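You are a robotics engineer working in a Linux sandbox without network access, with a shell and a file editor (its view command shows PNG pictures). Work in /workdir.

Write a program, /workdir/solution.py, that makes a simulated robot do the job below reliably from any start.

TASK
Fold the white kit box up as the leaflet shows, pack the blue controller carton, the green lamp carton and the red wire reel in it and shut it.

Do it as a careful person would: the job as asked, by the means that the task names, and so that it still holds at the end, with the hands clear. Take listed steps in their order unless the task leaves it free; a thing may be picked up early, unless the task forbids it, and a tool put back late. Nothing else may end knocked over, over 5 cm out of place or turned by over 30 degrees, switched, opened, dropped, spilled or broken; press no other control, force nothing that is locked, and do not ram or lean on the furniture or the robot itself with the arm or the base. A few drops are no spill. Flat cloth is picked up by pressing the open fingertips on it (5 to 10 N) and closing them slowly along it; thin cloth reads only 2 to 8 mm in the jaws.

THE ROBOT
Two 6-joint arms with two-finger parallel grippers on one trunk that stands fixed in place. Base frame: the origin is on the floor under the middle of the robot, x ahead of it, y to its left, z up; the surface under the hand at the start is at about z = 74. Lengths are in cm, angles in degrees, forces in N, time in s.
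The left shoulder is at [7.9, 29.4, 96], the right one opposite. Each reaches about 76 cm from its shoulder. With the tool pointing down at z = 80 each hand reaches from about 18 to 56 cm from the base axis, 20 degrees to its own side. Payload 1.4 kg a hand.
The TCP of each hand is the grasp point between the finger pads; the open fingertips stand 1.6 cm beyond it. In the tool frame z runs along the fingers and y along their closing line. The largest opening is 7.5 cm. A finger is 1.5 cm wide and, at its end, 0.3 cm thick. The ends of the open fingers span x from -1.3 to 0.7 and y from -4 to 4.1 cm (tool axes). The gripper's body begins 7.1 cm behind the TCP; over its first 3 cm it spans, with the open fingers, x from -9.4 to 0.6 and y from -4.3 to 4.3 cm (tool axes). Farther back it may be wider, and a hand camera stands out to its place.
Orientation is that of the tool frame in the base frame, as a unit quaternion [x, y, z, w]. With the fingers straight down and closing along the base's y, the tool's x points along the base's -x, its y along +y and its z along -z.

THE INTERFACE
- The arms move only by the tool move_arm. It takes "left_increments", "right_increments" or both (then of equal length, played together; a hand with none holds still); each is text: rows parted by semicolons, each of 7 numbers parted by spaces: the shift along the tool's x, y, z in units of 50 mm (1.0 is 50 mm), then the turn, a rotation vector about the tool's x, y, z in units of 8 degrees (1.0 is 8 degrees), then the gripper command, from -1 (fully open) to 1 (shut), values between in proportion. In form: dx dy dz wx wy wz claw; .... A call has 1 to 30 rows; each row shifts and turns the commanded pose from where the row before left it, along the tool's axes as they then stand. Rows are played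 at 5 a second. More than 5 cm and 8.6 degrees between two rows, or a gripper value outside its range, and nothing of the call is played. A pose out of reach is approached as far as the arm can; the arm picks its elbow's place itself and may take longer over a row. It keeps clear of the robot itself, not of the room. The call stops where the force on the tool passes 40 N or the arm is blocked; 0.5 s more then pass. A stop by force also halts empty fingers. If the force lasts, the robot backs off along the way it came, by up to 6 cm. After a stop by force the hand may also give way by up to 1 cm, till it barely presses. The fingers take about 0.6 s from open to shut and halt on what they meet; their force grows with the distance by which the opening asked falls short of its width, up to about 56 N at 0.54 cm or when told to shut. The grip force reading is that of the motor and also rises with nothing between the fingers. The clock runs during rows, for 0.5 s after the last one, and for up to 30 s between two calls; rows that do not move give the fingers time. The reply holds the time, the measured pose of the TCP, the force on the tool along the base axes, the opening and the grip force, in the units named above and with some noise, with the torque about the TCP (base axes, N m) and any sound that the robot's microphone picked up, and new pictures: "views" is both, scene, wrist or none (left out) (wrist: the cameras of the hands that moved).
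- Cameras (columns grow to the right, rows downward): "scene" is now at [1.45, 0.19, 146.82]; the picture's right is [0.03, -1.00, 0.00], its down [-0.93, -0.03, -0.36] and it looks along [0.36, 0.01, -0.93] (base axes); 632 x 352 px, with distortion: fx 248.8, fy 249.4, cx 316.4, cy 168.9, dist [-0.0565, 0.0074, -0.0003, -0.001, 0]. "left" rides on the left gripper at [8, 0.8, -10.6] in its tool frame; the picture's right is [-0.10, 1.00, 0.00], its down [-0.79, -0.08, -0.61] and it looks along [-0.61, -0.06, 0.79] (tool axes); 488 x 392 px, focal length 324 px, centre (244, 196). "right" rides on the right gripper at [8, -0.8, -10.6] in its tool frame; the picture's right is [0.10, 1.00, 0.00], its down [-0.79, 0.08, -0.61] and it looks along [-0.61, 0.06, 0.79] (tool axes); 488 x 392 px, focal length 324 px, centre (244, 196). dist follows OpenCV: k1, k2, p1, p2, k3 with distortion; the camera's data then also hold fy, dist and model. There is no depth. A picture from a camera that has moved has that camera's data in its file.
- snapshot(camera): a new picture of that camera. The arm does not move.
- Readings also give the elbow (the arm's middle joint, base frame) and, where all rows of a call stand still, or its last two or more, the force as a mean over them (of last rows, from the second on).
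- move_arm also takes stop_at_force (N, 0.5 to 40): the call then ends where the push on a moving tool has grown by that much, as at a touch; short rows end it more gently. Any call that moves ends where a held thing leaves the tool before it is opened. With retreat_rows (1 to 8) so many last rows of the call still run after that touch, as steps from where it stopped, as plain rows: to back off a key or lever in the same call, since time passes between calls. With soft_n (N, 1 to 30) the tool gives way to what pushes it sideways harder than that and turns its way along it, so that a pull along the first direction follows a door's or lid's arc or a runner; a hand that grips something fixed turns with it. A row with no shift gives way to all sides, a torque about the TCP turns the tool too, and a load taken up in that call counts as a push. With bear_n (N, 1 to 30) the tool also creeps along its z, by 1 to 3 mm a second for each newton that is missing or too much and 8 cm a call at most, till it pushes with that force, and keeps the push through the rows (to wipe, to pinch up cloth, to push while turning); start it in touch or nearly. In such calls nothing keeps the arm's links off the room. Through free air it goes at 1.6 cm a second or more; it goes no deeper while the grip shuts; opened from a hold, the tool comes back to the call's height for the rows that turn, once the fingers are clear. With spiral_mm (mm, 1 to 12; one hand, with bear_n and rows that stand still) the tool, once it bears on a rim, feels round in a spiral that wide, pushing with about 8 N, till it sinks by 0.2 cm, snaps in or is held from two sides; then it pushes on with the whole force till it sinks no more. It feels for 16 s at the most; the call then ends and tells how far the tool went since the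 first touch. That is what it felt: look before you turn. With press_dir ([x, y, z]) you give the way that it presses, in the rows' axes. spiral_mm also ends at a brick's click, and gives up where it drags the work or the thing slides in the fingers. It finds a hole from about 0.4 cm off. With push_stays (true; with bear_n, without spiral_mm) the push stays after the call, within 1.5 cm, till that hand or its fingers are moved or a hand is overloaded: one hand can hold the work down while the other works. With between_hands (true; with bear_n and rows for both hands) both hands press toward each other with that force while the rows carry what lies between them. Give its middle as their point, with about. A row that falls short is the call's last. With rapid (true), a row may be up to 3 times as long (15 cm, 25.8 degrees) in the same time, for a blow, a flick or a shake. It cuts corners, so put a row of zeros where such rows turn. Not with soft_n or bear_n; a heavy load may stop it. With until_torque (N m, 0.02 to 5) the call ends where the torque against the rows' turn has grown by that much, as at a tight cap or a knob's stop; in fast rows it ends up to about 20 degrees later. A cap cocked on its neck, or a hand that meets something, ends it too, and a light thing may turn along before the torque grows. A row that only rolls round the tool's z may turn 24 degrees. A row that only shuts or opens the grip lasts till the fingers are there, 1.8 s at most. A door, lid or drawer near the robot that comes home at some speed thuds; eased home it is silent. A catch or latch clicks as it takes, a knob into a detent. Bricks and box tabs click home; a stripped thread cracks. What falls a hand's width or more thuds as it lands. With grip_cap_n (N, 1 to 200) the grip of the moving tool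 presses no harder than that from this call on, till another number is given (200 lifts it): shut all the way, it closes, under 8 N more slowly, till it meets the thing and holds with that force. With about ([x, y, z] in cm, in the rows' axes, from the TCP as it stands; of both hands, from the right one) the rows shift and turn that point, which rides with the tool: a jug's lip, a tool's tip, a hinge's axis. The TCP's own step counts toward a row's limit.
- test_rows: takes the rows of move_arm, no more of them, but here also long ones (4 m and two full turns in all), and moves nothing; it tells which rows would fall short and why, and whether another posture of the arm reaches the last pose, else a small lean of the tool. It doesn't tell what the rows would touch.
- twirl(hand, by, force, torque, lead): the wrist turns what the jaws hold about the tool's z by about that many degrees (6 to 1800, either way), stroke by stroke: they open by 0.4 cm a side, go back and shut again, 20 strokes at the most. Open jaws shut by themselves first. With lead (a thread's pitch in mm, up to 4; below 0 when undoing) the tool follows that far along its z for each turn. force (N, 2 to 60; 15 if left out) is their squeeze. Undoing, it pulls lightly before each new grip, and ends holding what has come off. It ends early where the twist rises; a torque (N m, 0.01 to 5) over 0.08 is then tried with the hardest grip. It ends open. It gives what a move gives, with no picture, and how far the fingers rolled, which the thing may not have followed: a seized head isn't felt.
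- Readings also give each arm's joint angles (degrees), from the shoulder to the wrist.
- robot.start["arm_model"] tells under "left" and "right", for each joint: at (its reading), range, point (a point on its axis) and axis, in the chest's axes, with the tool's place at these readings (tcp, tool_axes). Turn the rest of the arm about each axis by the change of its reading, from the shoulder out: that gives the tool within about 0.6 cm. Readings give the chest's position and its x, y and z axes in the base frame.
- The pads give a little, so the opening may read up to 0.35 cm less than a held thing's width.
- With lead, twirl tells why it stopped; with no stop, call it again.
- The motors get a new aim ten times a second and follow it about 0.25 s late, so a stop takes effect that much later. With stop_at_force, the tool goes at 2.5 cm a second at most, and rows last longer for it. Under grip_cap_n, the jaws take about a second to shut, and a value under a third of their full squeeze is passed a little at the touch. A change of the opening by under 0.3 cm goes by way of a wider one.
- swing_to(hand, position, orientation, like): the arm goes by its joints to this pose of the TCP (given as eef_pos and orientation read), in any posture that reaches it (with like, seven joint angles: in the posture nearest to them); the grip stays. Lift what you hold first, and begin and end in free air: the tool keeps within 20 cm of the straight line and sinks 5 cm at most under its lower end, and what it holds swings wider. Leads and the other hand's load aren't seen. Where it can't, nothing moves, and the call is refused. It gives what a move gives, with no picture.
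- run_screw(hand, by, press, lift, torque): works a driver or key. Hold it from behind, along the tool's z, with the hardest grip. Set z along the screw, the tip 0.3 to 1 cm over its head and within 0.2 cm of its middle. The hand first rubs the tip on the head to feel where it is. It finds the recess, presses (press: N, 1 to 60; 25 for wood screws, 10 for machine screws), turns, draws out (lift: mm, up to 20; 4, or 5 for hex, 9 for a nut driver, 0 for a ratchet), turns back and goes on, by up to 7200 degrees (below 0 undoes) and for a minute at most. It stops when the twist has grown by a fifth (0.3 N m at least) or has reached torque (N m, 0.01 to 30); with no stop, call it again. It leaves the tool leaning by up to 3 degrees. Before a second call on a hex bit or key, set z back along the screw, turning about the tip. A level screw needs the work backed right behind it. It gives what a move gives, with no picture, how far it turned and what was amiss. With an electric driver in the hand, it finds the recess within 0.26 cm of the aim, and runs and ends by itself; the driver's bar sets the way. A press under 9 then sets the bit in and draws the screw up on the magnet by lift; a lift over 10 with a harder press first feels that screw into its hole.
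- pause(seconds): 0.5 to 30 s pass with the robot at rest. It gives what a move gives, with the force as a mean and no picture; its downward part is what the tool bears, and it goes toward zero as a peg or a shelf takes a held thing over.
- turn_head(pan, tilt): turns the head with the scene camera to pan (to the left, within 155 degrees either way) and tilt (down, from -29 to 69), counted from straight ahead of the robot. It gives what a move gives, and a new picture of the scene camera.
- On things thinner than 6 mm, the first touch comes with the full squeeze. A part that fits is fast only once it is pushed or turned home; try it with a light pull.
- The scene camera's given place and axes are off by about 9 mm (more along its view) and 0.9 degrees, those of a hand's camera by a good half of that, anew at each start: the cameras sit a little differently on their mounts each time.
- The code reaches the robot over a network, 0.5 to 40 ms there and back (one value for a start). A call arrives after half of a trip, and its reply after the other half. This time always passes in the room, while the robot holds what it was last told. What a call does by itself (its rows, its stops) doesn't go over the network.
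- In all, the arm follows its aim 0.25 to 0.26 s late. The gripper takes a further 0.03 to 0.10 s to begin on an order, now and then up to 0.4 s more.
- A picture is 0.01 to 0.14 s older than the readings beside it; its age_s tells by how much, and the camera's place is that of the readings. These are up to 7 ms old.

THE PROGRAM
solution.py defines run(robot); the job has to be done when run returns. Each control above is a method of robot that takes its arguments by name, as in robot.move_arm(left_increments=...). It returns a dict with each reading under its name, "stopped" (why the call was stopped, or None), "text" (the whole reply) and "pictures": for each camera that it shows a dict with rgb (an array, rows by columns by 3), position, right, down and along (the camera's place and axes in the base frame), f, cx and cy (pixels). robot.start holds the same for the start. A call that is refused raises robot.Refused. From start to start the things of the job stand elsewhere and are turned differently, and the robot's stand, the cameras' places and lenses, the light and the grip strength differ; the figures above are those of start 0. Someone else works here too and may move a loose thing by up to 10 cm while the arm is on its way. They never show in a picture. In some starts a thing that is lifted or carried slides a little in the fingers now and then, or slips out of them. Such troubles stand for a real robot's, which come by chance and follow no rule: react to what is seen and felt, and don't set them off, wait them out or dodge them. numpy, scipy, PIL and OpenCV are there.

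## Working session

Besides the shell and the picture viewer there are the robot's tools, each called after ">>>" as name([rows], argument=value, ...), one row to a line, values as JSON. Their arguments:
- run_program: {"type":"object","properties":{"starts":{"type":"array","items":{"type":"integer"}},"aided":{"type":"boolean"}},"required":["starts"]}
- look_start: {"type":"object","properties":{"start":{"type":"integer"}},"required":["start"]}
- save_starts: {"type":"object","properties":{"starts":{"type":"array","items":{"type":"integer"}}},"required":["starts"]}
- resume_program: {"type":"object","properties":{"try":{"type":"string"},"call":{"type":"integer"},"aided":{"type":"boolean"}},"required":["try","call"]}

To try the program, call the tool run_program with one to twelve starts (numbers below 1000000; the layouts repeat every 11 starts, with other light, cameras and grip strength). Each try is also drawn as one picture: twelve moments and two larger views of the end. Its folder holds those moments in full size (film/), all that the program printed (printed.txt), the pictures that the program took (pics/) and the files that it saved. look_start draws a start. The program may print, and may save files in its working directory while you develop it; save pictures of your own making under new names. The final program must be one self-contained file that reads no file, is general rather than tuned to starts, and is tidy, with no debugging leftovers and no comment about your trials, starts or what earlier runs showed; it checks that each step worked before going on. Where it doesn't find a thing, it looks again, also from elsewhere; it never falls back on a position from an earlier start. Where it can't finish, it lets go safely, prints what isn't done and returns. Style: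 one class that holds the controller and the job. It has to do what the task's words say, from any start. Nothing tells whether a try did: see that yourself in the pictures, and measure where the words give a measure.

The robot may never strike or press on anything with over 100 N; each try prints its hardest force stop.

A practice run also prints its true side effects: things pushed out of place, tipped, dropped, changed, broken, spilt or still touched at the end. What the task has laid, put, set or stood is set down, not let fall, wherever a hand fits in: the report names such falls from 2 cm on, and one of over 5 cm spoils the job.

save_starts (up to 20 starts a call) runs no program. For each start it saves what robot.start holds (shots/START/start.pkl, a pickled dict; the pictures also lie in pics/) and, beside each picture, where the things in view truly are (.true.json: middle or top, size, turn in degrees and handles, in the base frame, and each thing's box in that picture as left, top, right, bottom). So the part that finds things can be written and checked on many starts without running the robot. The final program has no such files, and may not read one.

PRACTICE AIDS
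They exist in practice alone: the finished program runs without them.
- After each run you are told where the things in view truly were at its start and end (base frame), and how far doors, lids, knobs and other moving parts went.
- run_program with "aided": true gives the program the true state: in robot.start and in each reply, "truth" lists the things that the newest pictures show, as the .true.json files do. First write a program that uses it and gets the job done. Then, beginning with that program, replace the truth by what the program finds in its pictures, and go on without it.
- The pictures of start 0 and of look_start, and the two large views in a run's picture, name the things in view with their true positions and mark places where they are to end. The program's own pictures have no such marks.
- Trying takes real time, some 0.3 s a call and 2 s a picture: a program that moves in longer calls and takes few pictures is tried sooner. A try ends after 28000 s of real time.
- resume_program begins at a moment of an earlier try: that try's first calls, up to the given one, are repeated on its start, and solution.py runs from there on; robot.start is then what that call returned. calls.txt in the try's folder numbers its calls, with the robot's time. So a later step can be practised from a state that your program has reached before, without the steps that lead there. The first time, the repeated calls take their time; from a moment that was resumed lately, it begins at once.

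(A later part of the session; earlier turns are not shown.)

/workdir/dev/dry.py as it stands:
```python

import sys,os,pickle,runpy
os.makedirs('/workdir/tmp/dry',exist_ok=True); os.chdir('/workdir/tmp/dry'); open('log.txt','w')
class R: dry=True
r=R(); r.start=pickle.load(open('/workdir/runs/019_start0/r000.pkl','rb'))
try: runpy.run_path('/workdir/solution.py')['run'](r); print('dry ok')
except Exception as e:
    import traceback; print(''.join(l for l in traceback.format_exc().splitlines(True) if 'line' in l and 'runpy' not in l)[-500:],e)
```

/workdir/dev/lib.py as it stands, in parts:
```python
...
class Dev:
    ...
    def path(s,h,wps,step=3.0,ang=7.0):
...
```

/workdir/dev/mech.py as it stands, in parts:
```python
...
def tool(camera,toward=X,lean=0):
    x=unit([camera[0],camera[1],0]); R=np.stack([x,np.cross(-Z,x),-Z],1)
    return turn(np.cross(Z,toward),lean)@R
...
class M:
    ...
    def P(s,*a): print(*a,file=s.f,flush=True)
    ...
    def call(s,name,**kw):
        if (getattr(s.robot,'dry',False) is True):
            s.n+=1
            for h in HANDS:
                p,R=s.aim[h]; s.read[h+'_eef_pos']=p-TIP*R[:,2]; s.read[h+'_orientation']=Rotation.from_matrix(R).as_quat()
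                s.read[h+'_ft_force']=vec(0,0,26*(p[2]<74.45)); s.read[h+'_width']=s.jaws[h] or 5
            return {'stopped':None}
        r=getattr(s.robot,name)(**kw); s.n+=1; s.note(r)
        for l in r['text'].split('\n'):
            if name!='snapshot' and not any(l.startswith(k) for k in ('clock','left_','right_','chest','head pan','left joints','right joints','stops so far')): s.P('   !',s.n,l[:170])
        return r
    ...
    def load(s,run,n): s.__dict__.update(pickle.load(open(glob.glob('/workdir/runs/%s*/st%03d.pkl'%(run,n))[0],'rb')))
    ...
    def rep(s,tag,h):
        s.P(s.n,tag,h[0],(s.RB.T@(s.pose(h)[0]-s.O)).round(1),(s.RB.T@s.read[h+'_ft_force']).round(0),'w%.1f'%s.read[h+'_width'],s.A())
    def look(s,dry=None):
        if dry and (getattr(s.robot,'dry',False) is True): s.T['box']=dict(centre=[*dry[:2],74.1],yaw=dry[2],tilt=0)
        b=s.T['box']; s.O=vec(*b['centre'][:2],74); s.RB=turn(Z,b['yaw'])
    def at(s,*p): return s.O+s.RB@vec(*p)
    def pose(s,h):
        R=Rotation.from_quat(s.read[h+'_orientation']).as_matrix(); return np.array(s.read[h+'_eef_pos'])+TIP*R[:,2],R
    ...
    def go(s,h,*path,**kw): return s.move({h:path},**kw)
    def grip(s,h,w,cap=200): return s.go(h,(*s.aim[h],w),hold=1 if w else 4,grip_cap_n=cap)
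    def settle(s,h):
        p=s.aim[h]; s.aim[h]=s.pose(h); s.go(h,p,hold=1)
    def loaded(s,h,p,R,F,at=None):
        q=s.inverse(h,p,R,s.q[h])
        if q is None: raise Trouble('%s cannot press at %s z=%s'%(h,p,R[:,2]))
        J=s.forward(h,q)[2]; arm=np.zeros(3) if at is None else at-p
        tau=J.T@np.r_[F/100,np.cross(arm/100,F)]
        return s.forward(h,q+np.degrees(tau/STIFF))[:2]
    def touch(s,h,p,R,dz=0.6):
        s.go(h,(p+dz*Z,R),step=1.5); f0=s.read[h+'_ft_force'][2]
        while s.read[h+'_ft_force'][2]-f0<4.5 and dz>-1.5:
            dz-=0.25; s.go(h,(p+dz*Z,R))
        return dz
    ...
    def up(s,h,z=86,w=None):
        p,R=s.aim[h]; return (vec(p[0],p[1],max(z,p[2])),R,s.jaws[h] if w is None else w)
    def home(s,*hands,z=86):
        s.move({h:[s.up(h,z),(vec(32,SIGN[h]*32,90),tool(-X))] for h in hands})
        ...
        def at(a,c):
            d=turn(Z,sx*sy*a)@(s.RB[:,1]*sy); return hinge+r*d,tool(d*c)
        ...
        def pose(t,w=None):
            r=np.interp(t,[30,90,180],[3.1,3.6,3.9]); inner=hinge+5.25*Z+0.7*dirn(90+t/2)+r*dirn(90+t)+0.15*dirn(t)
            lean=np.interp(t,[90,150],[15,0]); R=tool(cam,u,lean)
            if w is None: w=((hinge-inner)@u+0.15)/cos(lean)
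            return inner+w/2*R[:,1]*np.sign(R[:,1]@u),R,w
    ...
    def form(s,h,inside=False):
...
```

>>> resume_program(try="030_start0", call=251, aided=true)

```text
start 0: the program ran to its end; ended at 465 s after 27 calls; force stops 0; side effects: kit box is still touched; kit box front is still touched; kit box inner is still touched; kit box left back ear is still touched; picture: runs/031_start0/film.png
truly, at the start (base frame, cm): white kit box middle [41.4, 5.3, 74.1], turned -72.0 degrees; blue controller carton middle [48.2, 29.4, 74.9], turned 101.0 degrees; white kit box inside top [41.6, 5.4, 74.3], turned -72.0 degrees; green lamp carton middle [53.8, -11.6, 74.9], turned 55.0 degrees; red wire reel middle [38.1, -16.1, 74.9], turned -119.0 degrees; white kit box left side middle [38.0, 16.0, 74.1], turned to -0.0 degrees (shut 90.0, open 0.0); white kit box left front ear middle [29.2, 13.2, 74.1], turned to -0.0 degrees (shut 90.0, open 0.0); white kit box left back ear middle [46.8, 18.8, 74.1], turned to 0.0 degrees (shut 90.0, open 0.0); white kit box front wall middle [32.6, 2.5, 74.1], turned to -0.0 degrees (shut 90.0, open 0.0); white kit box wall top middle [29.9, 1.7, 74.1], turned to -0.0 degrees (shut 90.0, open 0.0); white kit box back wall middle [50.2, 8.1, 74.1], turned to -0.0 degrees (shut 90.0, open 0.0); white kit box inner wall middle [27.1, 0.8, 74.1], turned to -0.0 degrees (shut 90.0, open 0.0); white kit box left lid wing middle [55.7, 20.4, 74.1], turned to 0.0 degrees (shut 90.0, open 0.0); white kit box lid middle [58.5, 10.7, 74.1], turned to -0.0 degrees (shut 90.0, open 0.0); white kit box right side middle [44.8, -5.4, 74.1], turned to -0.0 degrees (shut 90.0, open 0.0); white kit box right front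 ear middle [36.0, -8.2, 74.1], turned to -0.0 degrees (shut 90.0, open 0.0)
truly, at the end (base frame, cm): white kit box middle [38.3, 2.9, 74.1], turned -176.0 degrees; blue controller carton middle [48.2, 29.4, 74.9], turned 101.0 degrees; white kit box inside top [38.3, 2.7, 74.3], turned -176.0 degrees; white kit box inner wall middle [37.9, 7.9, 77.1], turned to 67.9 degrees (shut 90.0, open 0.0); white kit box front wall middle [37.7, 9.6, 76.7], turned to 88.2 degrees (shut 90.0, open 0.0); white kit box wall top middle [37.8, 9.3, 79.3], turned to 85.9 degrees (shut 90.0, open 0.0); white kit box back wall middle [39.0, -6.3, 74.1], turned to 0.2 degrees (shut 90.0, open 0.0); white kit box right back ear middle [32.9, -4.6, 76.7], turned to 74.9 degrees (shut 90.0, open 0.0); white kit box left back ear middle [45.2, -4.6, 76.7], turned to 54.0 degrees (shut 90.0, open 0.0); white kit box left side middle [46.9, 3.6, 76.7], turned to 90.3 degrees (shut 90.0, open 0.0); white kit box right side middle [29.6, 2.2, 76.7], turned to 89.0 degrees (shut 90.0, open 0.0); white kit box lid middle [39.7, -15.0, 74.2], turned to -0.1 degrees (shut 90.0, open 0.0); white kit box left lid wing middle [49.8, -14.5, 74.2], turned to 0.1 degrees (shut 90.0, open 0.0); white kit box right lid wing middle [29.6, -16.1, 74.2], turned to 0.2 degrees (shut 90.0, open 0.0); white kit box lid flap middle [40.3, -23.2, 74.2], turned to 0.0 degrees (shut 90.0, open 0.0)
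truly, parts that move: white kit box left side turns from 90 (shut) to 0 (open) degrees: -0 at the start, -0 to 90.4 on the way, 90.3 at the end; white kit box left front ear turns from 90 (shut) to 0 (open) degrees: -0 at the start, -0 to 95.9 on the way, 89.5 at the end; white kit box left back ear turns from 90 (shut) to 0 (open) degrees: 0 at the start, 0 to 72 on the way, 54 at the end; white kit box front wall turns from 90 (shut) to 0 (open) degrees: -0 at the start, -0 to 90.8 on the way, 88.2 at the end; white kit box wall top turns from 90 (shut) to 0 (open) degrees: -0 at the start, -0 to 98.1 on the way, 85.9 at the end; white kit box back wall turns from 90 (shut) to 0 (open) degrees: -0 at the start, -0 to 0.5 on the way, 0.2 at the end; white kit box inner wall turns from 90 (shut) to 0 (open) degrees: -0 at the start, -0 to 76.5 on the way, 67.9 at the end; white kit box left lid wing turns from 90 (shut) to 0 (open) degrees: 0 at the start, 0 to 0.1 on the way, 0.1 at the end
```

```bash
cd /workdir; cat runs/031_start0/log.txt | sed 's/box 38.. 2.. //'; python dev/sheet.py 'pics/*.png' 3 1
```

```text
252 gripped l [ 0.7 -9.7  3.4] [ 1. -1.  2.] w0.3 74.1 y-176 t0 LS=87 RS=76 LF=84 RF=74 FW=45 IW=4
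253 form 30 43 l [  0.7 -10.    3. ] [ 2. -2.  9.] w0.3 74.1 y-176 t0 LS=87 RS=76 LF=83 RF=74 FW=41 WT=3 IW=4
254 form 22 43 l [  0.8 -10.2   2.6] [ 1. -6. 16.] w0.3 74.1 y-176 t0 LS=87 RS=76 LF=82 RF=74 FW=36 WT=8 IW=5
255 form 15 40 l [  0.8 -10.4   2.3] [ 0. -8. 17.] w0.4 74.1 y-176 t0 LS=87 RS=76 LF=80 RF=74 FW=32 WT=13 IW=8
256 form 13 28 l [  0.9 -10.7   1.8] [-0. -7. 17.] w0.7 74.1 y-176 t0 LS=87 RS=76 LF=78 RF=74 FW=25 WT=32 IW=11
257 form 12 15 l [  0.9 -11.    1.2] [ 1. -4. 13.] w0.9 74.1 y-176 t0 LS=87 RS=76 LF=75 RF=74 FW=16 WT=57 IW=11
258 form 11 2 l [  0.9 -11.1   1.1] [ 1. -2. 12.] w1.0 74.1 y-176 t0 LS=87 RS=76 LF=75 RF=74 FW=14 WT=76 IW=10
259 form 10 -10 l [  1.  -11.6   0.8] [ 2. -3.  4.] w0.3 74.1 y-176 t0 LS=87 RS=76 LF=75 RF=74 FW=5 WT=82 IW=17
260 form l [  1.  -11.6   0.8] [ 2. -4.  5.] w0.3 74.1 y-176 t0 LS=87 RS=76 LF=75 RF=74 FW=5 WT=82 IW=17
264 formed l [ 0.6 -8.7 11.1] [-0. -1. -1.] w3.0 74.1 y-176 t0 LS=85 RS=76 LF=76 RF=74 FW=29 WT=45 IW=16
267 raise 45 l [  0.1 -12.3   6.1] [-2. -1. -2.] w5.5 74.1 y-176 t0 LS=85 RS=76 LF=82 RF=74 FW=44 WT=49 IW=16
268 raise 60 l [ 0.2 -9.8  6.7] [ 3. -3. -0.] w5.5 74.1 y-176 t0 LS=85 RS=73 LF=85 RF=78 FW=59 WT=56 IW=17
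269 raise 75 l [ 0.3 -7.4  6.3] [ 3. -3.  2.] w5.5 74.1 y-176 t0 LS=85 RS=74 LF=87 RF=94 FW=74 WT=62 IW=20
270 raise 90 l [ 0.3 -5.5  5.4] [ 3. -4.  6.] w5.5 74.1 y-176 t0 LS=85 RS=80 LF=96 RF=120 FW=91 WT=62 IW=20
271 110 l [ 0.3 -4.6  4.2] [ 2. -2.  7.] w4.6 74.1 y-176 t0 LS=86 RS=88 LF=96 RF=91 FW=91 WT=65 IW=40
272 130 l [ 0.4 -4.8  3.1] [ 2. -2.  5.] w3.7 74.1 y-176 t0 LS=89 RS=89 LF=93 RF=91 FW=90 WT=89 IW=38
273 150 l [ 0.4 -5.3  2.3] [ 3. -3.  5.] w2.9 74.1 y-176 t0 LS=90 RS=90 LF=91 RF=90 FW=90 WT=98 IW=49
274 166 l [ 0.4 -5.7  2.1] [ 2. -2. 14.] w2.1 74.1 y-176 t0 LS=90 RS=90 LF=90 RF=90 FW=90 WT=96 IW=62
275 180 l [ 0.4 -5.9  2.1] [-3. -1. 18.] w1.9 74.1 y-176 t0 LS=90 RS=89 LF=90 RF=90 FW=89 WT=89 IW=74
276 shut l [ 0.4 -5.9  2.1] [-2. -0. 18.] w1.9 74.1 y-176 t0 LS=90 RS=89 LF=90 RF=90 FW=90 WT=86 IW=76
278 open l [ 0.4 -5.6  2.4] [ 2. -1.  0.] w2.5 74.1 y-176 t0 LS=90 RS=89 LF=90 RF=90 FW=88 WT=86 IW=68
```

```bash
cd /workdir
cat > solution.py <<'E'
import sys; sys.path.insert(0,'/workdir/dev')
from mech import *
def run(robot):
    s=M(robot); s.load('031',276); h='left'
    for dz in (0.4,0.4,0.3):
        p,R=s.aim[h]; s.go(h,(p+dz*Z,R),hold=3); s.rep('up',h)
    for cap in (40,200):
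        s.grip(h,0,cap); s.rep('cap %d %.0f'%(cap,s.read['left_grasp_force']),h)
    s.call('snapshot',camera='left'); s.call('snapshot',camera='right')
    s.grip(h,2.5); s.rep('open',h); s.grip(h,4); s.rep('open',h)
E
timeout 100 python dev/dry.py
```

```text
dry ok
```

>>> resume_program(try="031_start0", call=276, aided=true)

```text
start 0: the program ran to its end; ended at 471 s after 9 calls; force stops 0; side effects: kit box is still touched; kit box left back ear is still touched; picture: runs/032_start0/film.png
truly, at the start (base frame, cm): white kit box middle [41.4, 5.3, 74.1], turned -72.0 degrees; blue controller carton middle [48.2, 29.4, 74.9], turned 101.0 degrees; white kit box inside top [41.6, 5.4, 74.3], turned -72.0 degrees; green lamp carton middle [53.8, -11.6, 74.9], turned 55.0 degrees; red wire reel middle [38.1, -16.1, 74.9], turned -119.0 degrees; white kit box left side middle [38.0, 16.0, 74.1], turned to -0.0 degrees (shut 90.0, open 0.0); white kit box left front ear middle [29.2, 13.2, 74.1], turned to -0.0 degrees (shut 90.0, open 0.0); white kit box left back ear middle [46.8, 18.8, 74.1], turned to 0.0 degrees (shut 90.0, open 0.0); white kit box front wall middle [32.6, 2.5, 74.1], turned to -0.0 degrees (shut 90.0, open 0.0); white kit box wall top middle [29.9, 1.7, 74.1], turned to -0.0 degrees (shut 90.0, open 0.0); white kit box back wall middle [50.2, 8.1, 74.1], turned to -0.0 degrees (shut 90.0, open 0.0); white kit box inner wall middle [27.1, 0.8, 74.1], turned to -0.0 degrees (shut 90.0, open 0.0); white kit box left lid wing middle [55.7, 20.4, 74.1], turned to 0.0 degrees (shut 90.0, open 0.0); white kit box lid middle [58.5, 10.7, 74.1], turned to -0.0 degrees (shut 90.0, open 0.0); white kit box right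 side middle [44.8, -5.4, 74.1], turned to -0.0 degrees (shut 90.0, open 0.0); white kit box right front ear middle [36.0, -8.2, 74.1], turned to -0.0 degrees (shut 90.0, open 0.0)
truly, at the end (base frame, cm): white kit box middle [38.3, 2.9, 74.1], turned -176.0 degrees; blue controller carton middle [48.2, 29.4, 74.9], turned 101.0 degrees; white kit box inside top [38.3, 2.7, 74.3], turned -176.0 degrees; white kit box inner wall middle [37.8, 8.8, 77.0], turned to 108.8 degrees (shut 90.0, open 0.0); white kit box front wall middle [37.8, 9.6, 76.7], turned to 89.8 degrees (shut 90.0, open 0.0); white kit box wall top middle [37.8, 9.2, 79.4], turned to 69.6 degrees (shut 90.0, open 0.0); white kit box back wall middle [39.0, -6.3, 74.1], turned to 0.2 degrees (shut 90.0, open 0.0); white kit box right back ear middle [32.9, -4.6, 76.8], turned to 74.9 degrees (shut 90.0, open 0.0); white kit box left back ear middle [45.2, -4.6, 76.7], turned to 54.0 degrees (shut 90.0, open 0.0); white kit box left side middle [46.9, 3.6, 76.7], turned to 90.3 degrees (shut 90.0, open 0.0); white kit box right side middle [29.6, 2.2, 76.7], turned to 88.4 degrees (shut 90.0, open 0.0); white kit box lid middle [39.7, -15.0, 74.2], turned to -0.1 degrees (shut 90.0, open 0.0); white kit box left lid wing middle [49.8, -14.5, 74.2], turned to 0.1 degrees (shut 90.0, open 0.0); white kit box right lid wing middle [29.6, -16.0, 74.2], turned to 0.2 degrees (shut 90.0, open 0.0); white kit box lid flap middle [40.3, -23.2, 74.2], turned to 0.0 degrees (shut 90.0, open 0.0)
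truly, parts that move: white kit box left side turns from 90 (shut) to 0 (open) degrees: -0 at the start, -0 to 90.4 on the way, 90.3 at the end; white kit box left front ear turns from 90 (shut) to 0 (open) degrees: -0 at the start, -0 to 95.9 on the way, 89.6 at the end; white kit box left back ear turns from 90 (shut) to 0 (open) degrees: 0 at the start, 0 to 72 on the way, 54 at the end; white kit box front wall turns from 90 (shut) to 0 (open) degrees: -0 at the start, -0 to 90.8 on the way, 89.8 at the end; white kit box wall top turns from 90 (shut) to 0 (open) degrees: -0 at the start, -0 to 98.1 on the way, 69.6 at the end; white kit box back wall turns from 90 (shut) to 0 (open) degrees: -0 at the start, -0 to 0.5 on the way, 0.2 at the end; white kit box inner wall turns from 90 (shut) to 0 (open) degrees: -0 at the start, -0 to 109.3 on the way, 108.8 at the end; white kit box left lid wing turns from 90 (shut) to 0 (open) degrees: 0 at the start, 0 to 0.1 on the way, 0.1 at the end
```

```bash
cd /workdir; cat runs/032_start0/log.txt | sed 's/box 38.. 2.. //'; python dev/sheet.py 'pics/*.png' 3 1
```

```text
277 up l [ 0.4 -5.8  2.1] [ 2. -2. 11.] w1.8 74.1 y-176 t0 LS=90 RS=89 LF=90 RF=90 FW=90 WT=85 IW=78
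278 up l [ 0.4 -5.8  2.2] [ 2. -3.  3.] w1.8 74.1 y-176 t0 LS=90 RS=89 LF=90 RF=90 FW=90 WT=84 IW=80
279 up l [ 0.3 -6.   2.3] [ 3. -3. -1.] w1.4 74.1 y-176 t0 LS=90 RS=89 LF=90 RF=90 FW=90 WT=73 IW=97
280 cap 40 34 l [ 0.4 -6.3  2.4] [ 4. -3. -1.] w0.9 74.1 y-176 t0 LS=90 RS=88 LF=90 RF=90 FW=90 WT=71 IW=109
281 cap 200 56 l [ 0.3 -6.3  2.4] [ 3. -2.  1.] w0.8 74.1 y-176 t0 LS=90 RS=88 LF=90 RF=90 FW=90 WT=71 IW=109
284 open l [ 0.2 -6.2  2.3] [ 0. -1. -0.] w2.4 74.1 y-176 t0 LS=90 RS=88 LF=90 RF=90 FW=90 WT=70 IW=109
285 open l [ 0.2 -6.2  2.3] [ 2. -2.  1.] w4.0 74.1 y-176 t0 LS=90 RS=88 LF=90 RF=90 FW=90 WT=70 IW=109
```

```bash
cd /workdir; cat runs/032_start0/calls.txt | tail -9; python - <<'E'
import pickle
for n in (279,280,281,284):
    s=pickle.load(open('/workdir/runs/032_start0/st%d.pkl'%n,'rb')); print({k:v for k,v in s['read'].items() if 'eef' not in k and 'joint' not in k and 'elbow' not in k and 'orient' not in k and k!='text' and 'chest' not in k and 'right' not in k})
print(s['read']['text'])
print(s['T']['IW'],s['T']['WT'])
E
python dev/sheet.py 'pics/*.png' 3 1.3 g=0.6
```

```text
277 463.3 s move_arm
278 464.6 s move_arm
279 466.1 s move_arm
280 467.6 s move_arm
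281 469.1 s move_arm
282 469.1 s snapshot
283 469.2 s snapshot
284 470.3 s move_arm
285 471.4 s move_arm
{'stopped': None, 'clock': 466.1, 'left_ft_force': [-3.2, 2.3, -0.9], 'left_torque': [-0.38, -0.13, -0.01], 'left_width': 1.44, 'left_grasp_force': 25.1, 'head pan, tilt': [0.0, 65.1], 'left_mean force': [-0.21, 1.02, 1.65], 'taken': ''}
{'stopped': None, 'clock': 467.6, 'left_ft_force': [-3.8, 2.4, -0.9], 'left_torque': [-0.11, -0.08, -0.1], 'left_width': 0.89, 'left_grasp_force': 33.5, 'head pan, tilt': [0.0, 65.1], 'left_mean force': [-2.34, 2.1, 0.96], 'taken': ''}
{'stopped': None, 'clock': 469.1, 'left_ft_force': [-2.9, 1.7, 1.4], 'left_torque': [-0.18, -0.15, -0.11], 'left_width': 0.85, 'left_grasp_force': 55.9, 'head pan, tilt': [0.0, 65.1], 'left_mean force': [-3.3, 1.66, 0.52], 'taken': ''}
{'stopped': None, 'clock': 470.3, 'left_ft_force': [-0.4, 1.2, -0.1], 'left_torque': [-0.02, 0.03, -0.05], 'left_width': 2.44, 'left_grasp_force': 0.0, 'head pan, tilt': [0.0, 65.1], 'left_mean force': [-1.07, 0.56, 0.65], 'taken': ''}
clock: 470.3
left_eef_pos: [37.43, 9.13, 77.94]
left_orientation: [-0.027, 1.0, -0.006, -0.002]
left_ft_force: [-0.4, 1.2, -0.1]
left_mean force: [-1.07, 0.56, 0.65]
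left_torque: [-0.02, 0.03, -0.05]
left_width: 2.44
left_grasp_force: 0.0
left_joint angles: [29.7, 42.7, 0.0, 93.2, 43.8, 89.3, 32.8]
left_elbow: [23.3, 20.1, 115.41]
right_eef_pos: [38.49, 0.97, 75.61]
right_orientation: [-0.002, 0.975, 0.223, 0.005]
right_ft_force: [0.0, -2.3, 20.2]
right_mean force: [0.25, -2.5, 19.62]
right_torque: [-0.26, -0.56, -0.06]
right_width: 0.0
right_grasp_force: 39.1
right_joint angles: [32.9, 49.1, 0.0, 92.7, 23.1, 68.9, 35.4]
right_elbow: [24.4, -18.08, 113.31]
left joints allow a turn about the tool's z of: [20.0, -80.0]
chest position: [-0.02, 0.0, 96.0]
chest axes: [[1.0, 0.0, 0.0003], [0.0, 1.0, 0.0001], [-0.0003, -0.0001, 1.0]]
head pan, tilt: [0.0, 65.1]
{'name': 'white kit box inner wall', 'centre': [37.8, 8.8, 77.0], 'handles': [[37.8, 8.8, 75.3]], 'moves': 'turns', 'axis': [1.0, 0.08, 0.0], 'pivot': [37.8, 8.9, 79.5], 'now': 108.8, 'shut_open': [90.0, 0.0]} {'name': 'white kit box wall top', 'centre': [37.8, 9.2, 79.4], 'moves': 'turns', 'axis': [1.0, 0.08, 0.0], 'pivot': [37.8, 9.6, 79.3], 'now': 69.6, 'shut_open': [90.0, 0.0]}
```

View /workdir/tmp/a.png

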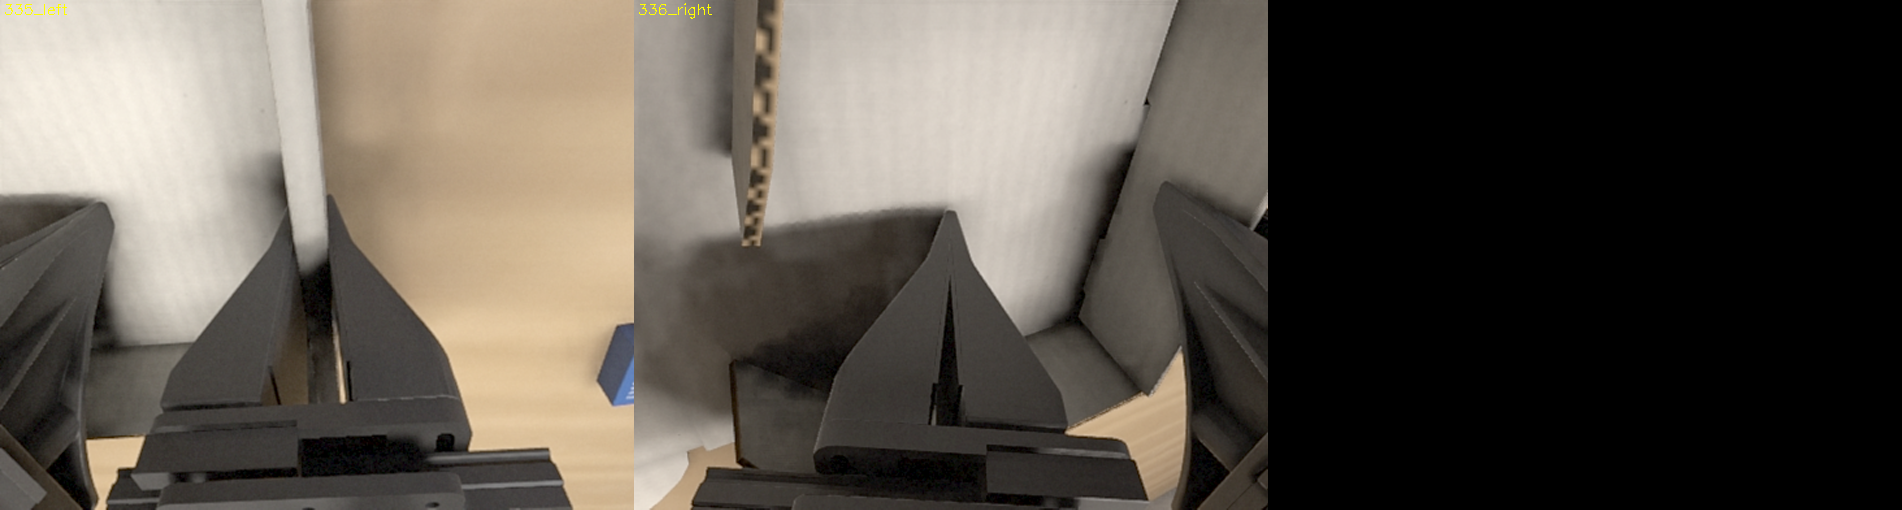

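```bash
cd /workdir; cat > solution.py <<'E'
import sys; sys.path.insert(0,'/workdir/dev')
from mech import *
def run(robot):
    s=M(robot); s.load('032',285); h='left'
    s.go(h,s.up(h,82)); s.rep('up',h)
    p,R=s.aim['right']; s.go('right',(p+2*Z,R),(p+9*Z+3*s.RB[:,1],R)); s.home('right'); s.rep('holder off',h); s.look()
    R=tool(Y); p=s.at(0,-6.2,5.6); s.go(h,(p+3*Z,R,0),(p+1.2*Z,R),hold=2,grip_cap_n=200); s.settle(h); dz=s.touch(h,p,R,0.8); s.rep('touch',h)
    for F in (8,14,20,26):
        s.go(h,s.loaded(h,p+dz*Z,R,-F*Z),step=0.4); s.rep('F %d'%F,h)
    s.call('snapshot',camera='left')
    s.go(h,(p+3*Z,R)); s.rep('off',h)
E
timeout 100 python dev/dry.py
```

```text
dry ok
```

>>> resume_program(try="032_start0", call=285, aided=true)

```text
start 0: the program ran to its end; ended at 489 s after 15 calls; force stops 0; side effects: none; picture: runs/033_start0/film.png
truly, at the start (base frame, cm): white kit box middle [41.4, 5.3, 74.1], turned -72.0 degrees; blue controller carton middle [48.2, 29.4, 74.9], turned 101.0 degrees; white kit box inside top [41.6, 5.4, 74.3], turned -72.0 degrees; green lamp carton middle [53.8, -11.6, 74.9], turned 55.0 degrees; red wire reel middle [38.1, -16.1, 74.9], turned -119.0 degrees; white kit box left side middle [38.0, 16.0, 74.1], turned to -0.0 degrees (shut 90.0, open 0.0); white kit box left front ear middle [29.2, 13.2, 74.1], turned to -0.0 degrees (shut 90.0, open 0.0); white kit box left back ear middle [46.8, 18.8, 74.1], turned to 0.0 degrees (shut 90.0, open 0.0); white kit box front wall middle [32.6, 2.5, 74.1], turned to -0.0 degrees (shut 90.0, open 0.0); white kit box wall top middle [29.9, 1.7, 74.1], turned to -0.0 degrees (shut 90.0, open 0.0); white kit box back wall middle [50.2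, 8.1, 74.1], turned to -0.0 degrees (shut 90.0, open 0.0); white kit box inner wall middle [27.1, 0.8, 74.1], turned to -0.0 degrees (shut 90.0, open 0.0); white kit box left lid wing middle [55.7, 20.4, 74.1], turned to 0.0 degrees (shut 90.0, open 0.0); white kit box lid middle [58.5, 10.7, 74.1], turned to -0.0 degrees (shut 90.0, open 0.0); white kit box right side middle [44.8, -5.4, 74.1], turned to -0.0 degrees (shut 90.0, open 0.0); white kit box right front ear middle [36.0, -8.2, 74.1], turned to -0.0 degrees (shut 90.0, open 0.0)
truly, at the end (base frame, cm): white kit box middle [38.2, 2.8, 74.2], turned -176.0 degrees; blue controller carton middle [48.2, 29.4, 74.9], turned 101.0 degrees; white kit box inside top [38.2, 2.6, 74.3], turned -176.0 degrees; green lamp carton middle [42.0, -39.5, 74.9], turned 55.0 degrees; red wire reel middle [29.9, -38.6, 74.9], turned -119.0 degrees; white kit box inner wall middle [37.6, 10.1, 79.6], turned to 62.7 degrees (shut 90.0, open 0.0); white kit box wall top middle [37.4, 12.6, 78.5], turned to 47.0 degrees (shut 90.0, open 0.0); white kit box front wall middle [37.5, 11.0, 76.1], turned to 51.0 degrees (shut 90.0, open 0.0); white kit box left front ear middle [43.5, 9.7, 76.8], turned to 85.8 degrees (shut 90.0, open 0.0); white kit box left side middle [46.9, 3.5, 76.7], turned to 88.2 degrees (shut 90.0, open 0.0); white kit box right side middle [29.2, 2.1, 76.7], turned to 82.8 degrees (shut 90.0, open 0.0); white kit box left back ear middle [45.1, -4.6, 76.8], turned to 57.0 degrees (shut 90.0, open 0.0); white kit box back wall middle [38.9, -6.4, 74.2], turned to -0.0 degrees (shut 90.0, open 0.0); white kit box lid flap middle [40.2, -23.3, 74.2], turned to 0.0 degrees (shut 90.0, open 0.0); white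 kit box right lid wing middle [29.5, -16.2, 74.2], turned to 0.2 degrees (shut 90.0, open 0.0); white kit box lid middle [39.6, -15.1, 74.2], turned to 0.0 degrees (shut 90.0, open 0.0)
truly, parts that move: white kit box left side turns from 90 (shut) to 0 (open) degrees: -0 at the start, -0 to 90.4 on the way, 88.2 at the end; white kit box left front ear turns from 90 (shut) to 0 (open) degrees: -0 at the start, -0 to 87.8 on the way, 85.8 at the end; white kit box left back ear turns from 90 (shut) to 0 (open) degrees: 0 at the start, 0 to 57 on the way, 57 at the end; white kit box front wall turns from 90 (shut) to 0 (open) degrees: -0 at the start, -0 to 90.5 on the way, 51 at the end; white kit box wall top turns from 90 (shut) to 0 (open) degrees: -0 at the start, -0 to 86.4 on the way, 47 at the end; white kit box back wall turns from 90 (shut) to 0 (open) degrees: -0 at the start, -0 to 0.2 on the way, -0 at the end; white kit box inner wall turns from 90 (shut) to 0 (open) degrees: -0 at the start, -0 to 109.3 on the way, 62.7 at the end; white kit box left lid wing turns from 90 (shut) to 0 (open) degrees: 0 at the start, 0 to 0.1 on the way, 0.1 at the end
```

```bash
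cd /workdir; cat runs/033_start0/log.txt | sed 's/box 38.. 2.. //'
```

```text
286 up l [-0.2 -6.   7.5] [-1. -0. -1.] w4.0 74.1 y-176 t0 LS=90 RS=88 FW=90 WT=70 IW=109
288 holder off l [ 0.1 -6.2  7.6] [-1. -0. -2.] w4.0 74.1 y-176 t0 LS=88 RS=84 FW=51 WT=50 IW=62
294 touch l [-0.1 -6.2  5.9] [ 2. -1. 10.] w0.0 74.1 y-176 t0 LS=88 RS=84 FW=51 WT=50 IW=63
295 F 8 l [-0.1 -6.   5.2] [-1.  3. 13.] w0.0 74.2 y-176 t0 LS=90 RS=90 FW=53 WT=51 IW=70
296 F 14 l [ 0.  -5.9  5.1] [ 1. -0. 20.] w0.0 74.1 y-176 t0 LS=90 RS=90 FW=53 WT=51 IW=71
297 F 20 l [ 0.1 -6.   4.9] [ 1.  1. 27.] w0.0 74.1 y-176 t0 LS=90 RS=90 FW=53 WT=47 IW=74
298 F 26 l [ 0.3 -6.2  4.6] [ 2.  3. 30.] w0.0 74.1 y-176 t0 LS=90 RS=90 FW=54 WT=46 IW=76
300 off l [-0.1 -5.9  8.1] [ 0. -0. -1.] w0.0 74.2 y-176 t0 LS=88 RS=83 LF=86 FW=51 WT=47 IW=63
```

```bash
cd /workdir; python - <<'E'
import cv2,glob,numpy as np,pickle
a=cv2.imread('runs/032_start0/pics/336_right.png')[40:290,300:420]
a=cv2.resize((255*(a/255.)**0.5).astype(np.uint8),None,fx=4,fy=4,interpolation=cv2.INTER_CUBIC)
print(glob.glob('runs/005_start0/pics/*.png'), glob.glob('runs/031_start0/pics/*.png'))
b=cv2.imread(sorted(glob.glob('runs/031_start0/pics/*left.png'))[-2]); b=cv2.resize((255*(b/255.)**0.6).astype(np.uint8),None,fx=1000/392,fy=1000/392,interpolation=cv2.INTER_CUBIC)
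cv2.imwrite('tmp/a.png',np.hstack([a,b[:1000]]))
E
```

```text
['runs/005_start0/pics/002_left.png', 'runs/005_start0/pics/023_scene.png', 'runs/005_start0/pics/000_scene.png', 'runs/005_start0/pics/029_scene.png', 'runs/005_start0/pics/000_left.png', 'runs/005_start0/pics/029_left.png', 'runs/005_start0/pics/026_scene.png', 'runs/005_start0/pics/016_scene.png', 'runs/005_start0/pics/006_left.png', 'runs/005_start0/pics/000_right.png', 'runs/005_start0/pics/023_left.png', 'runs/005_start0/pics/001_left.png', 'runs/005_start0/pics/005_left.png', 'runs/005_start0/pics/016_left.png', 'runs/005_start0/pics/003_left.png', 'runs/005_start0/pics/021_left.png', 'runs/005_start0/pics/026_left.png'] ['runs/031_start0/pics/312_left.png', 'runs/031_start0/pics/328_left.png']
```

View /workdir/tmp/a.png

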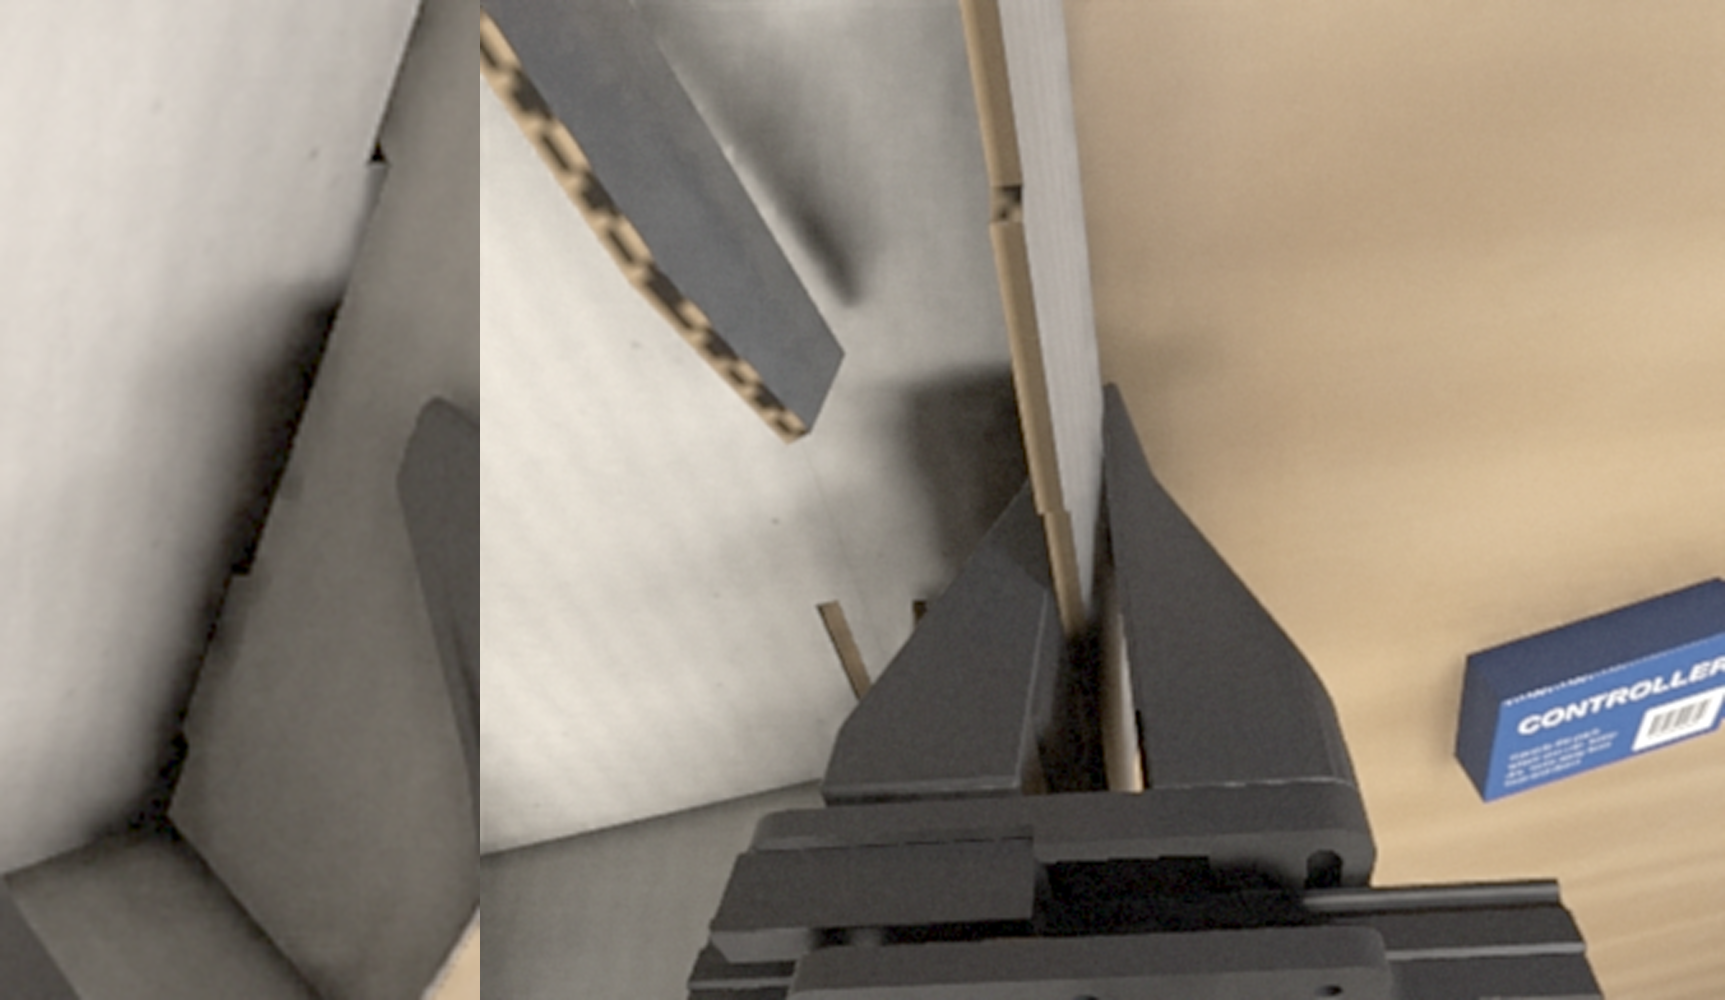

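```bash
cd /workdir; RUN=005 python dev/sheet.py 'pics/00[1-3]_left.png,pics/005_left.png' 2 1.7
```

```text
(no output)
```

View /workdir/tmp/a.png

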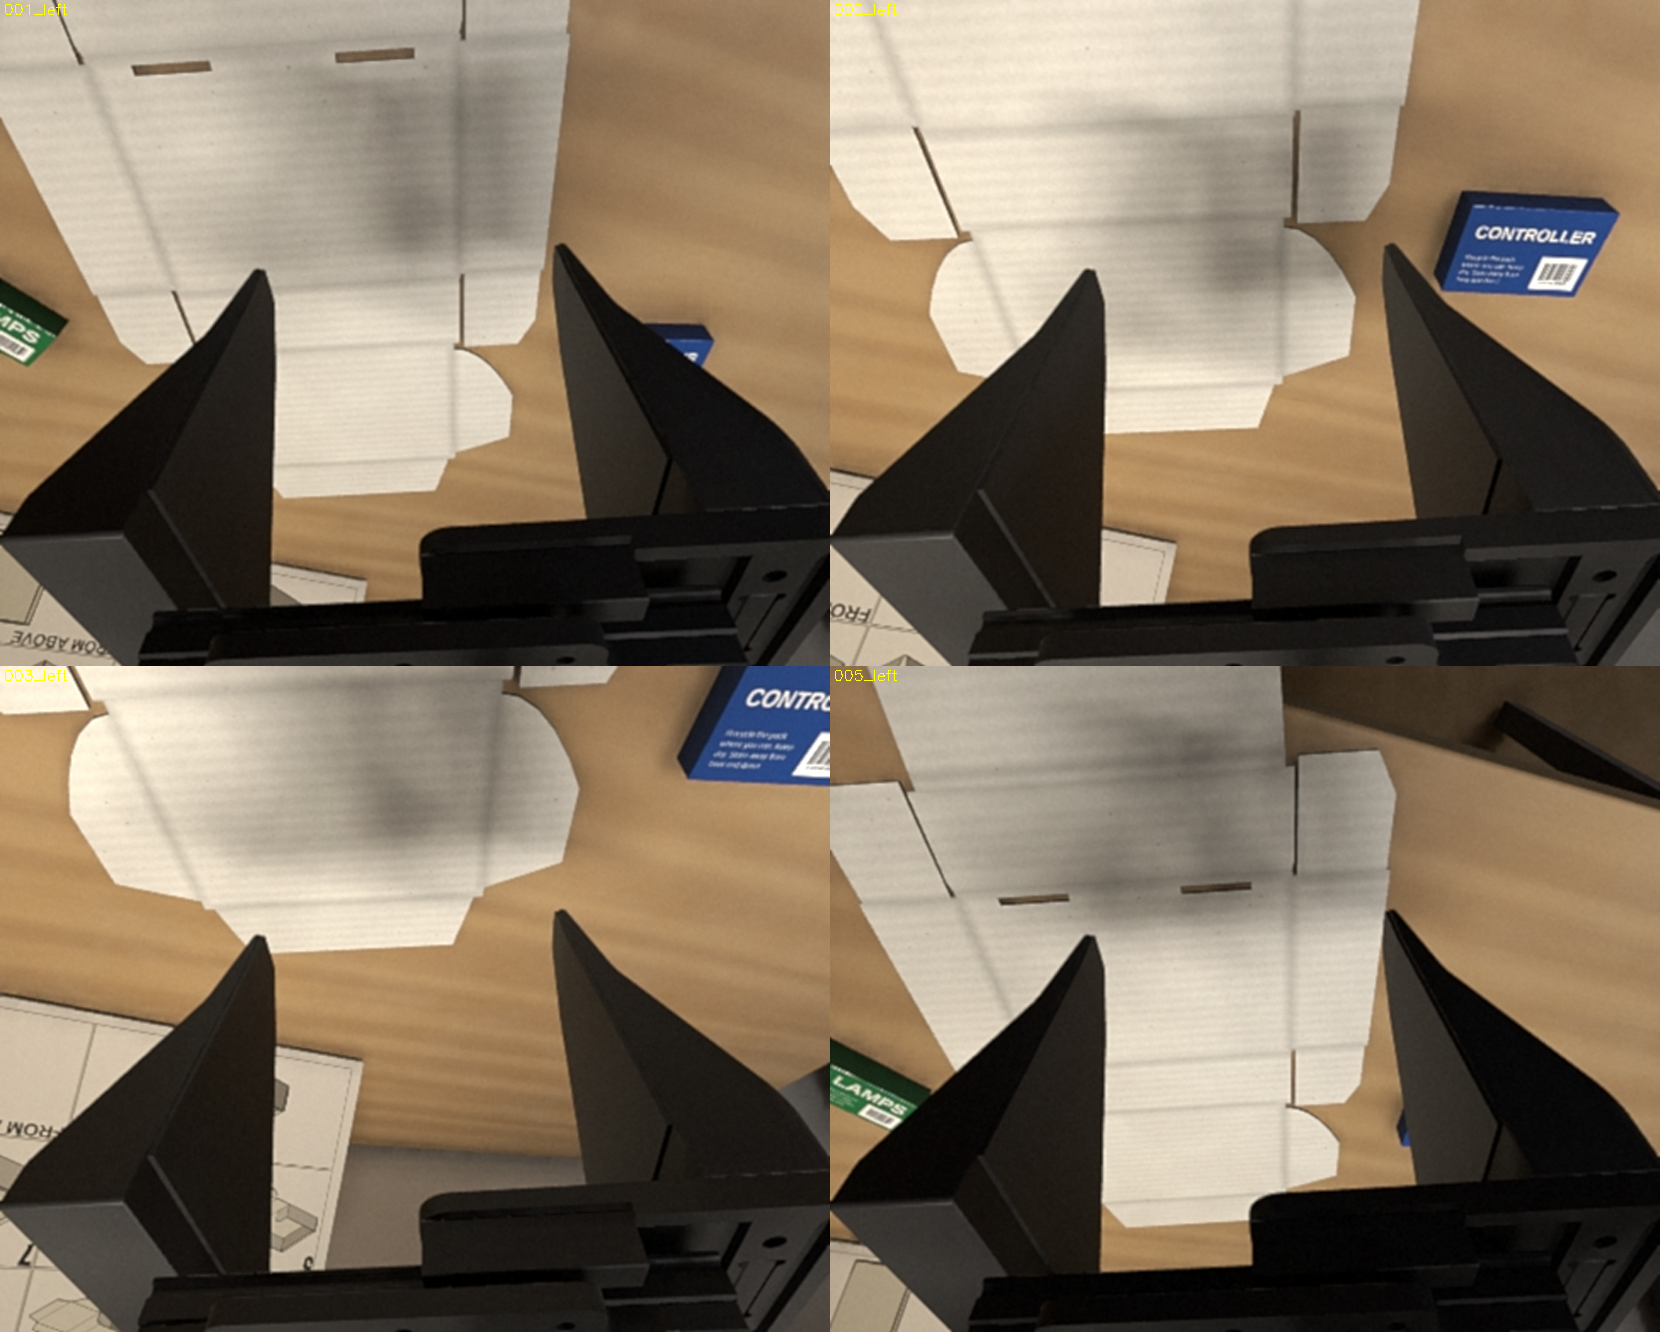

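```bash
cd /workdir; cat > solution.py <<'E'
import sys; sys.path.insert(0,'/workdir/dev')
from mech import *
def run(robot):
    s=M(robot); s.load('032',281); h='left'; u=-s.RB[:,1]
    def rep(t): s.P(s.n,t,(s.RB.T@(s.pose(h)[0]-s.O)).round(2),(s.RB.T@s.pose(h)[1][:,2]).round(2),(s.RB.T@s.read[h+'_ft_force']).round(0),s.read[h+'_width'],[s.T[k]['now'] for k in s.show])
    p,R=s.aim['right']; s.go('right',(p+2*Z,R),(p+9*Z+6*s.RB[:,1],R)); rep('holder off')
    p,R=s.aim[h]; s.grip(h,0,25)
    for l in (-4,-8,-12,0,5,0):
        s.go(h,(p,tool(-X,u,l)),hold=3); rep('lean %d'%l)
    s.grip(h,0,12)
    for dz in (-0.5,-1,-1.5,-2):
        s.go(h,(p+dz*Z,R),hold=3); rep('down %.1f'%dz)
    s.call('snapshot',camera='left')
    s.grip(h,1.6)
    for i in range(6): s.call('pause',seconds=1.5); rep('wait')
E
timeout 100 python dev/dry.py
```

```text
dry ok
```

>>> resume_program(try="032_start0", call=281, aided=true)

```text
start 0: the program ran to its end; ended at 502 s after 21 calls; force stops 0; side effects: none; picture: runs/034_start0/film.png
truly, at the start (base frame, cm): white kit box middle [41.4, 5.3, 74.1], turned -72.0 degrees; blue controller carton middle [48.2, 29.4, 74.9], turned 101.0 degrees; white kit box inside top [41.6, 5.4, 74.3], turned -72.0 degrees; green lamp carton middle [53.8, -11.6, 74.9], turned 55.0 degrees; red wire reel middle [38.1, -16.1, 74.9], turned -119.0 degrees; white kit box left side middle [38.0, 16.0, 74.1], turned to -0.0 degrees (shut 90.0, open 0.0); white kit box left front ear middle [29.2, 13.2, 74.1], turned to -0.0 degrees (shut 90.0, open 0.0); white kit box left back ear middle [46.8, 18.8, 74.1], turned to 0.0 degrees (shut 90.0, open 0.0); white kit box front wall middle [32.6, 2.5, 74.1], turned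 to -0.0 degrees (shut 90.0, open 0.0); white kit box wall top middle [29.9, 1.7, 74.1], turned to -0.0 degrees (shut 90.0, open 0.0); white kit box back wall middle [50.2, 8.1, 74.1], turned to -0.0 degrees (shut 90.0, open 0.0); white kit box inner wall middle [27.1, 0.8, 74.1], turned to -0.0 degrees (shut 90.0, open 0.0); white kit box left lid wing middle [55.7, 20.4, 74.1], turned to 0.0 degrees (shut 90.0, open 0.0); white kit box lid middle [58.5, 10.7, 74.1], turned to -0.0 degrees (shut 90.0, open 0.0); white kit box right side middle [44.8, -5.4, 74.1], turned to -0.0 degrees (shut 90.0, open 0.0); white kit box right front ear middle [36.0, -8.2, 74.1], turned to -0.0 degrees (shut 90.0, open 0.0)
truly, at the end (base frame, cm): white kit box middle [38.3, 2.6, 74.1], turned -177.0 degrees; blue controller carton middle [48.2, 29.4, 74.9], turned 101.0 degrees; white kit box inside top [38.3, 2.5, 74.3], turned -177.0 degrees; green lamp carton middle [42.0, -39.5, 74.9], turned 55.0 degrees; red wire reel middle [29.9, -38.6, 74.9], turned -119.0 degrees; white kit box front wall middle [38.0, 9.3, 76.7], turned to 89.5 degrees (shut 90.0, open 0.0); white kit box inner wall middle [38.0, 8.6, 76.9], turned to 99.8 degrees (shut 90.0, open 0.0); white kit box wall top middle [38.0, 9.0, 79.3], turned to 79.3 degrees (shut 90.0, open 0.0); white kit box right back ear middle [32.7, -4.7, 76.8], turned to 74.9 degrees (shut 90.0, open 0.0); white kit box back wall middle [38.7, -6.6, 74.1], turned to -0.0 degrees (shut 90.0, open 0.0); white kit box left back ear middle [44.9, -5.0, 76.7], turned to 57.1 degrees (shut 90.0, open 0.0); white kit box right side middle [29.6, 2.2, 76.7], turned to 88.8 degrees (shut 90.0, open 0.0); white kit box left side middle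 [46.9, 3.0, 76.7], turned to 90.4 degrees (shut 90.0, open 0.0); white kit box lid middle [39.1, -15.3, 74.2], turned to 0.0 degrees (shut 90.0, open 0.0); white kit box right lid wing middle [29.0, -16.0, 74.2], turned to 0.2 degrees (shut 90.0, open 0.0); white kit box left lid wing middle [49.2, -15.1, 74.2], turned to 0.1 degrees (shut 90.0, open 0.0)
truly, parts that move: white kit box left side turns from 90 (shut) to 0 (open) degrees: -0 at the start, -0 to 90.4 on the way, 90.4 at the end; white kit box left front ear turns from 90 (shut) to 0 (open) degrees: -0 at the start, -0 to -0 on the way, -0 at the end; white kit box left back ear turns from 90 (shut) to 0 (open) degrees: 0 at the start, 0 to 57.1 on the way, 57.1 at the end; white kit box front wall turns from 90 (shut) to 0 (open) degrees: -0 at the start, -0 to 90.5 on the way, 89.5 at the end; white kit box wall top turns from 90 (shut) to 0 (open) degrees: -0 at the start, -0 to 86.4 on the way, 79.3 at the end; white kit box back wall turns from 90 (shut) to 0 (open) degrees: -0 at the start, -0.9 to 1.7 on the way, -0 at the end; white kit box inner wall turns from 90 (shut) to 0 (open) degrees: -0 at the start, -0 to 109.4 on the way, 99.8 at the end; white kit box left lid wing turns from 90 (shut) to 0 (open) degrees: 0 at the start, 0 to 0.1 on the way, 0.1 at the end
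```

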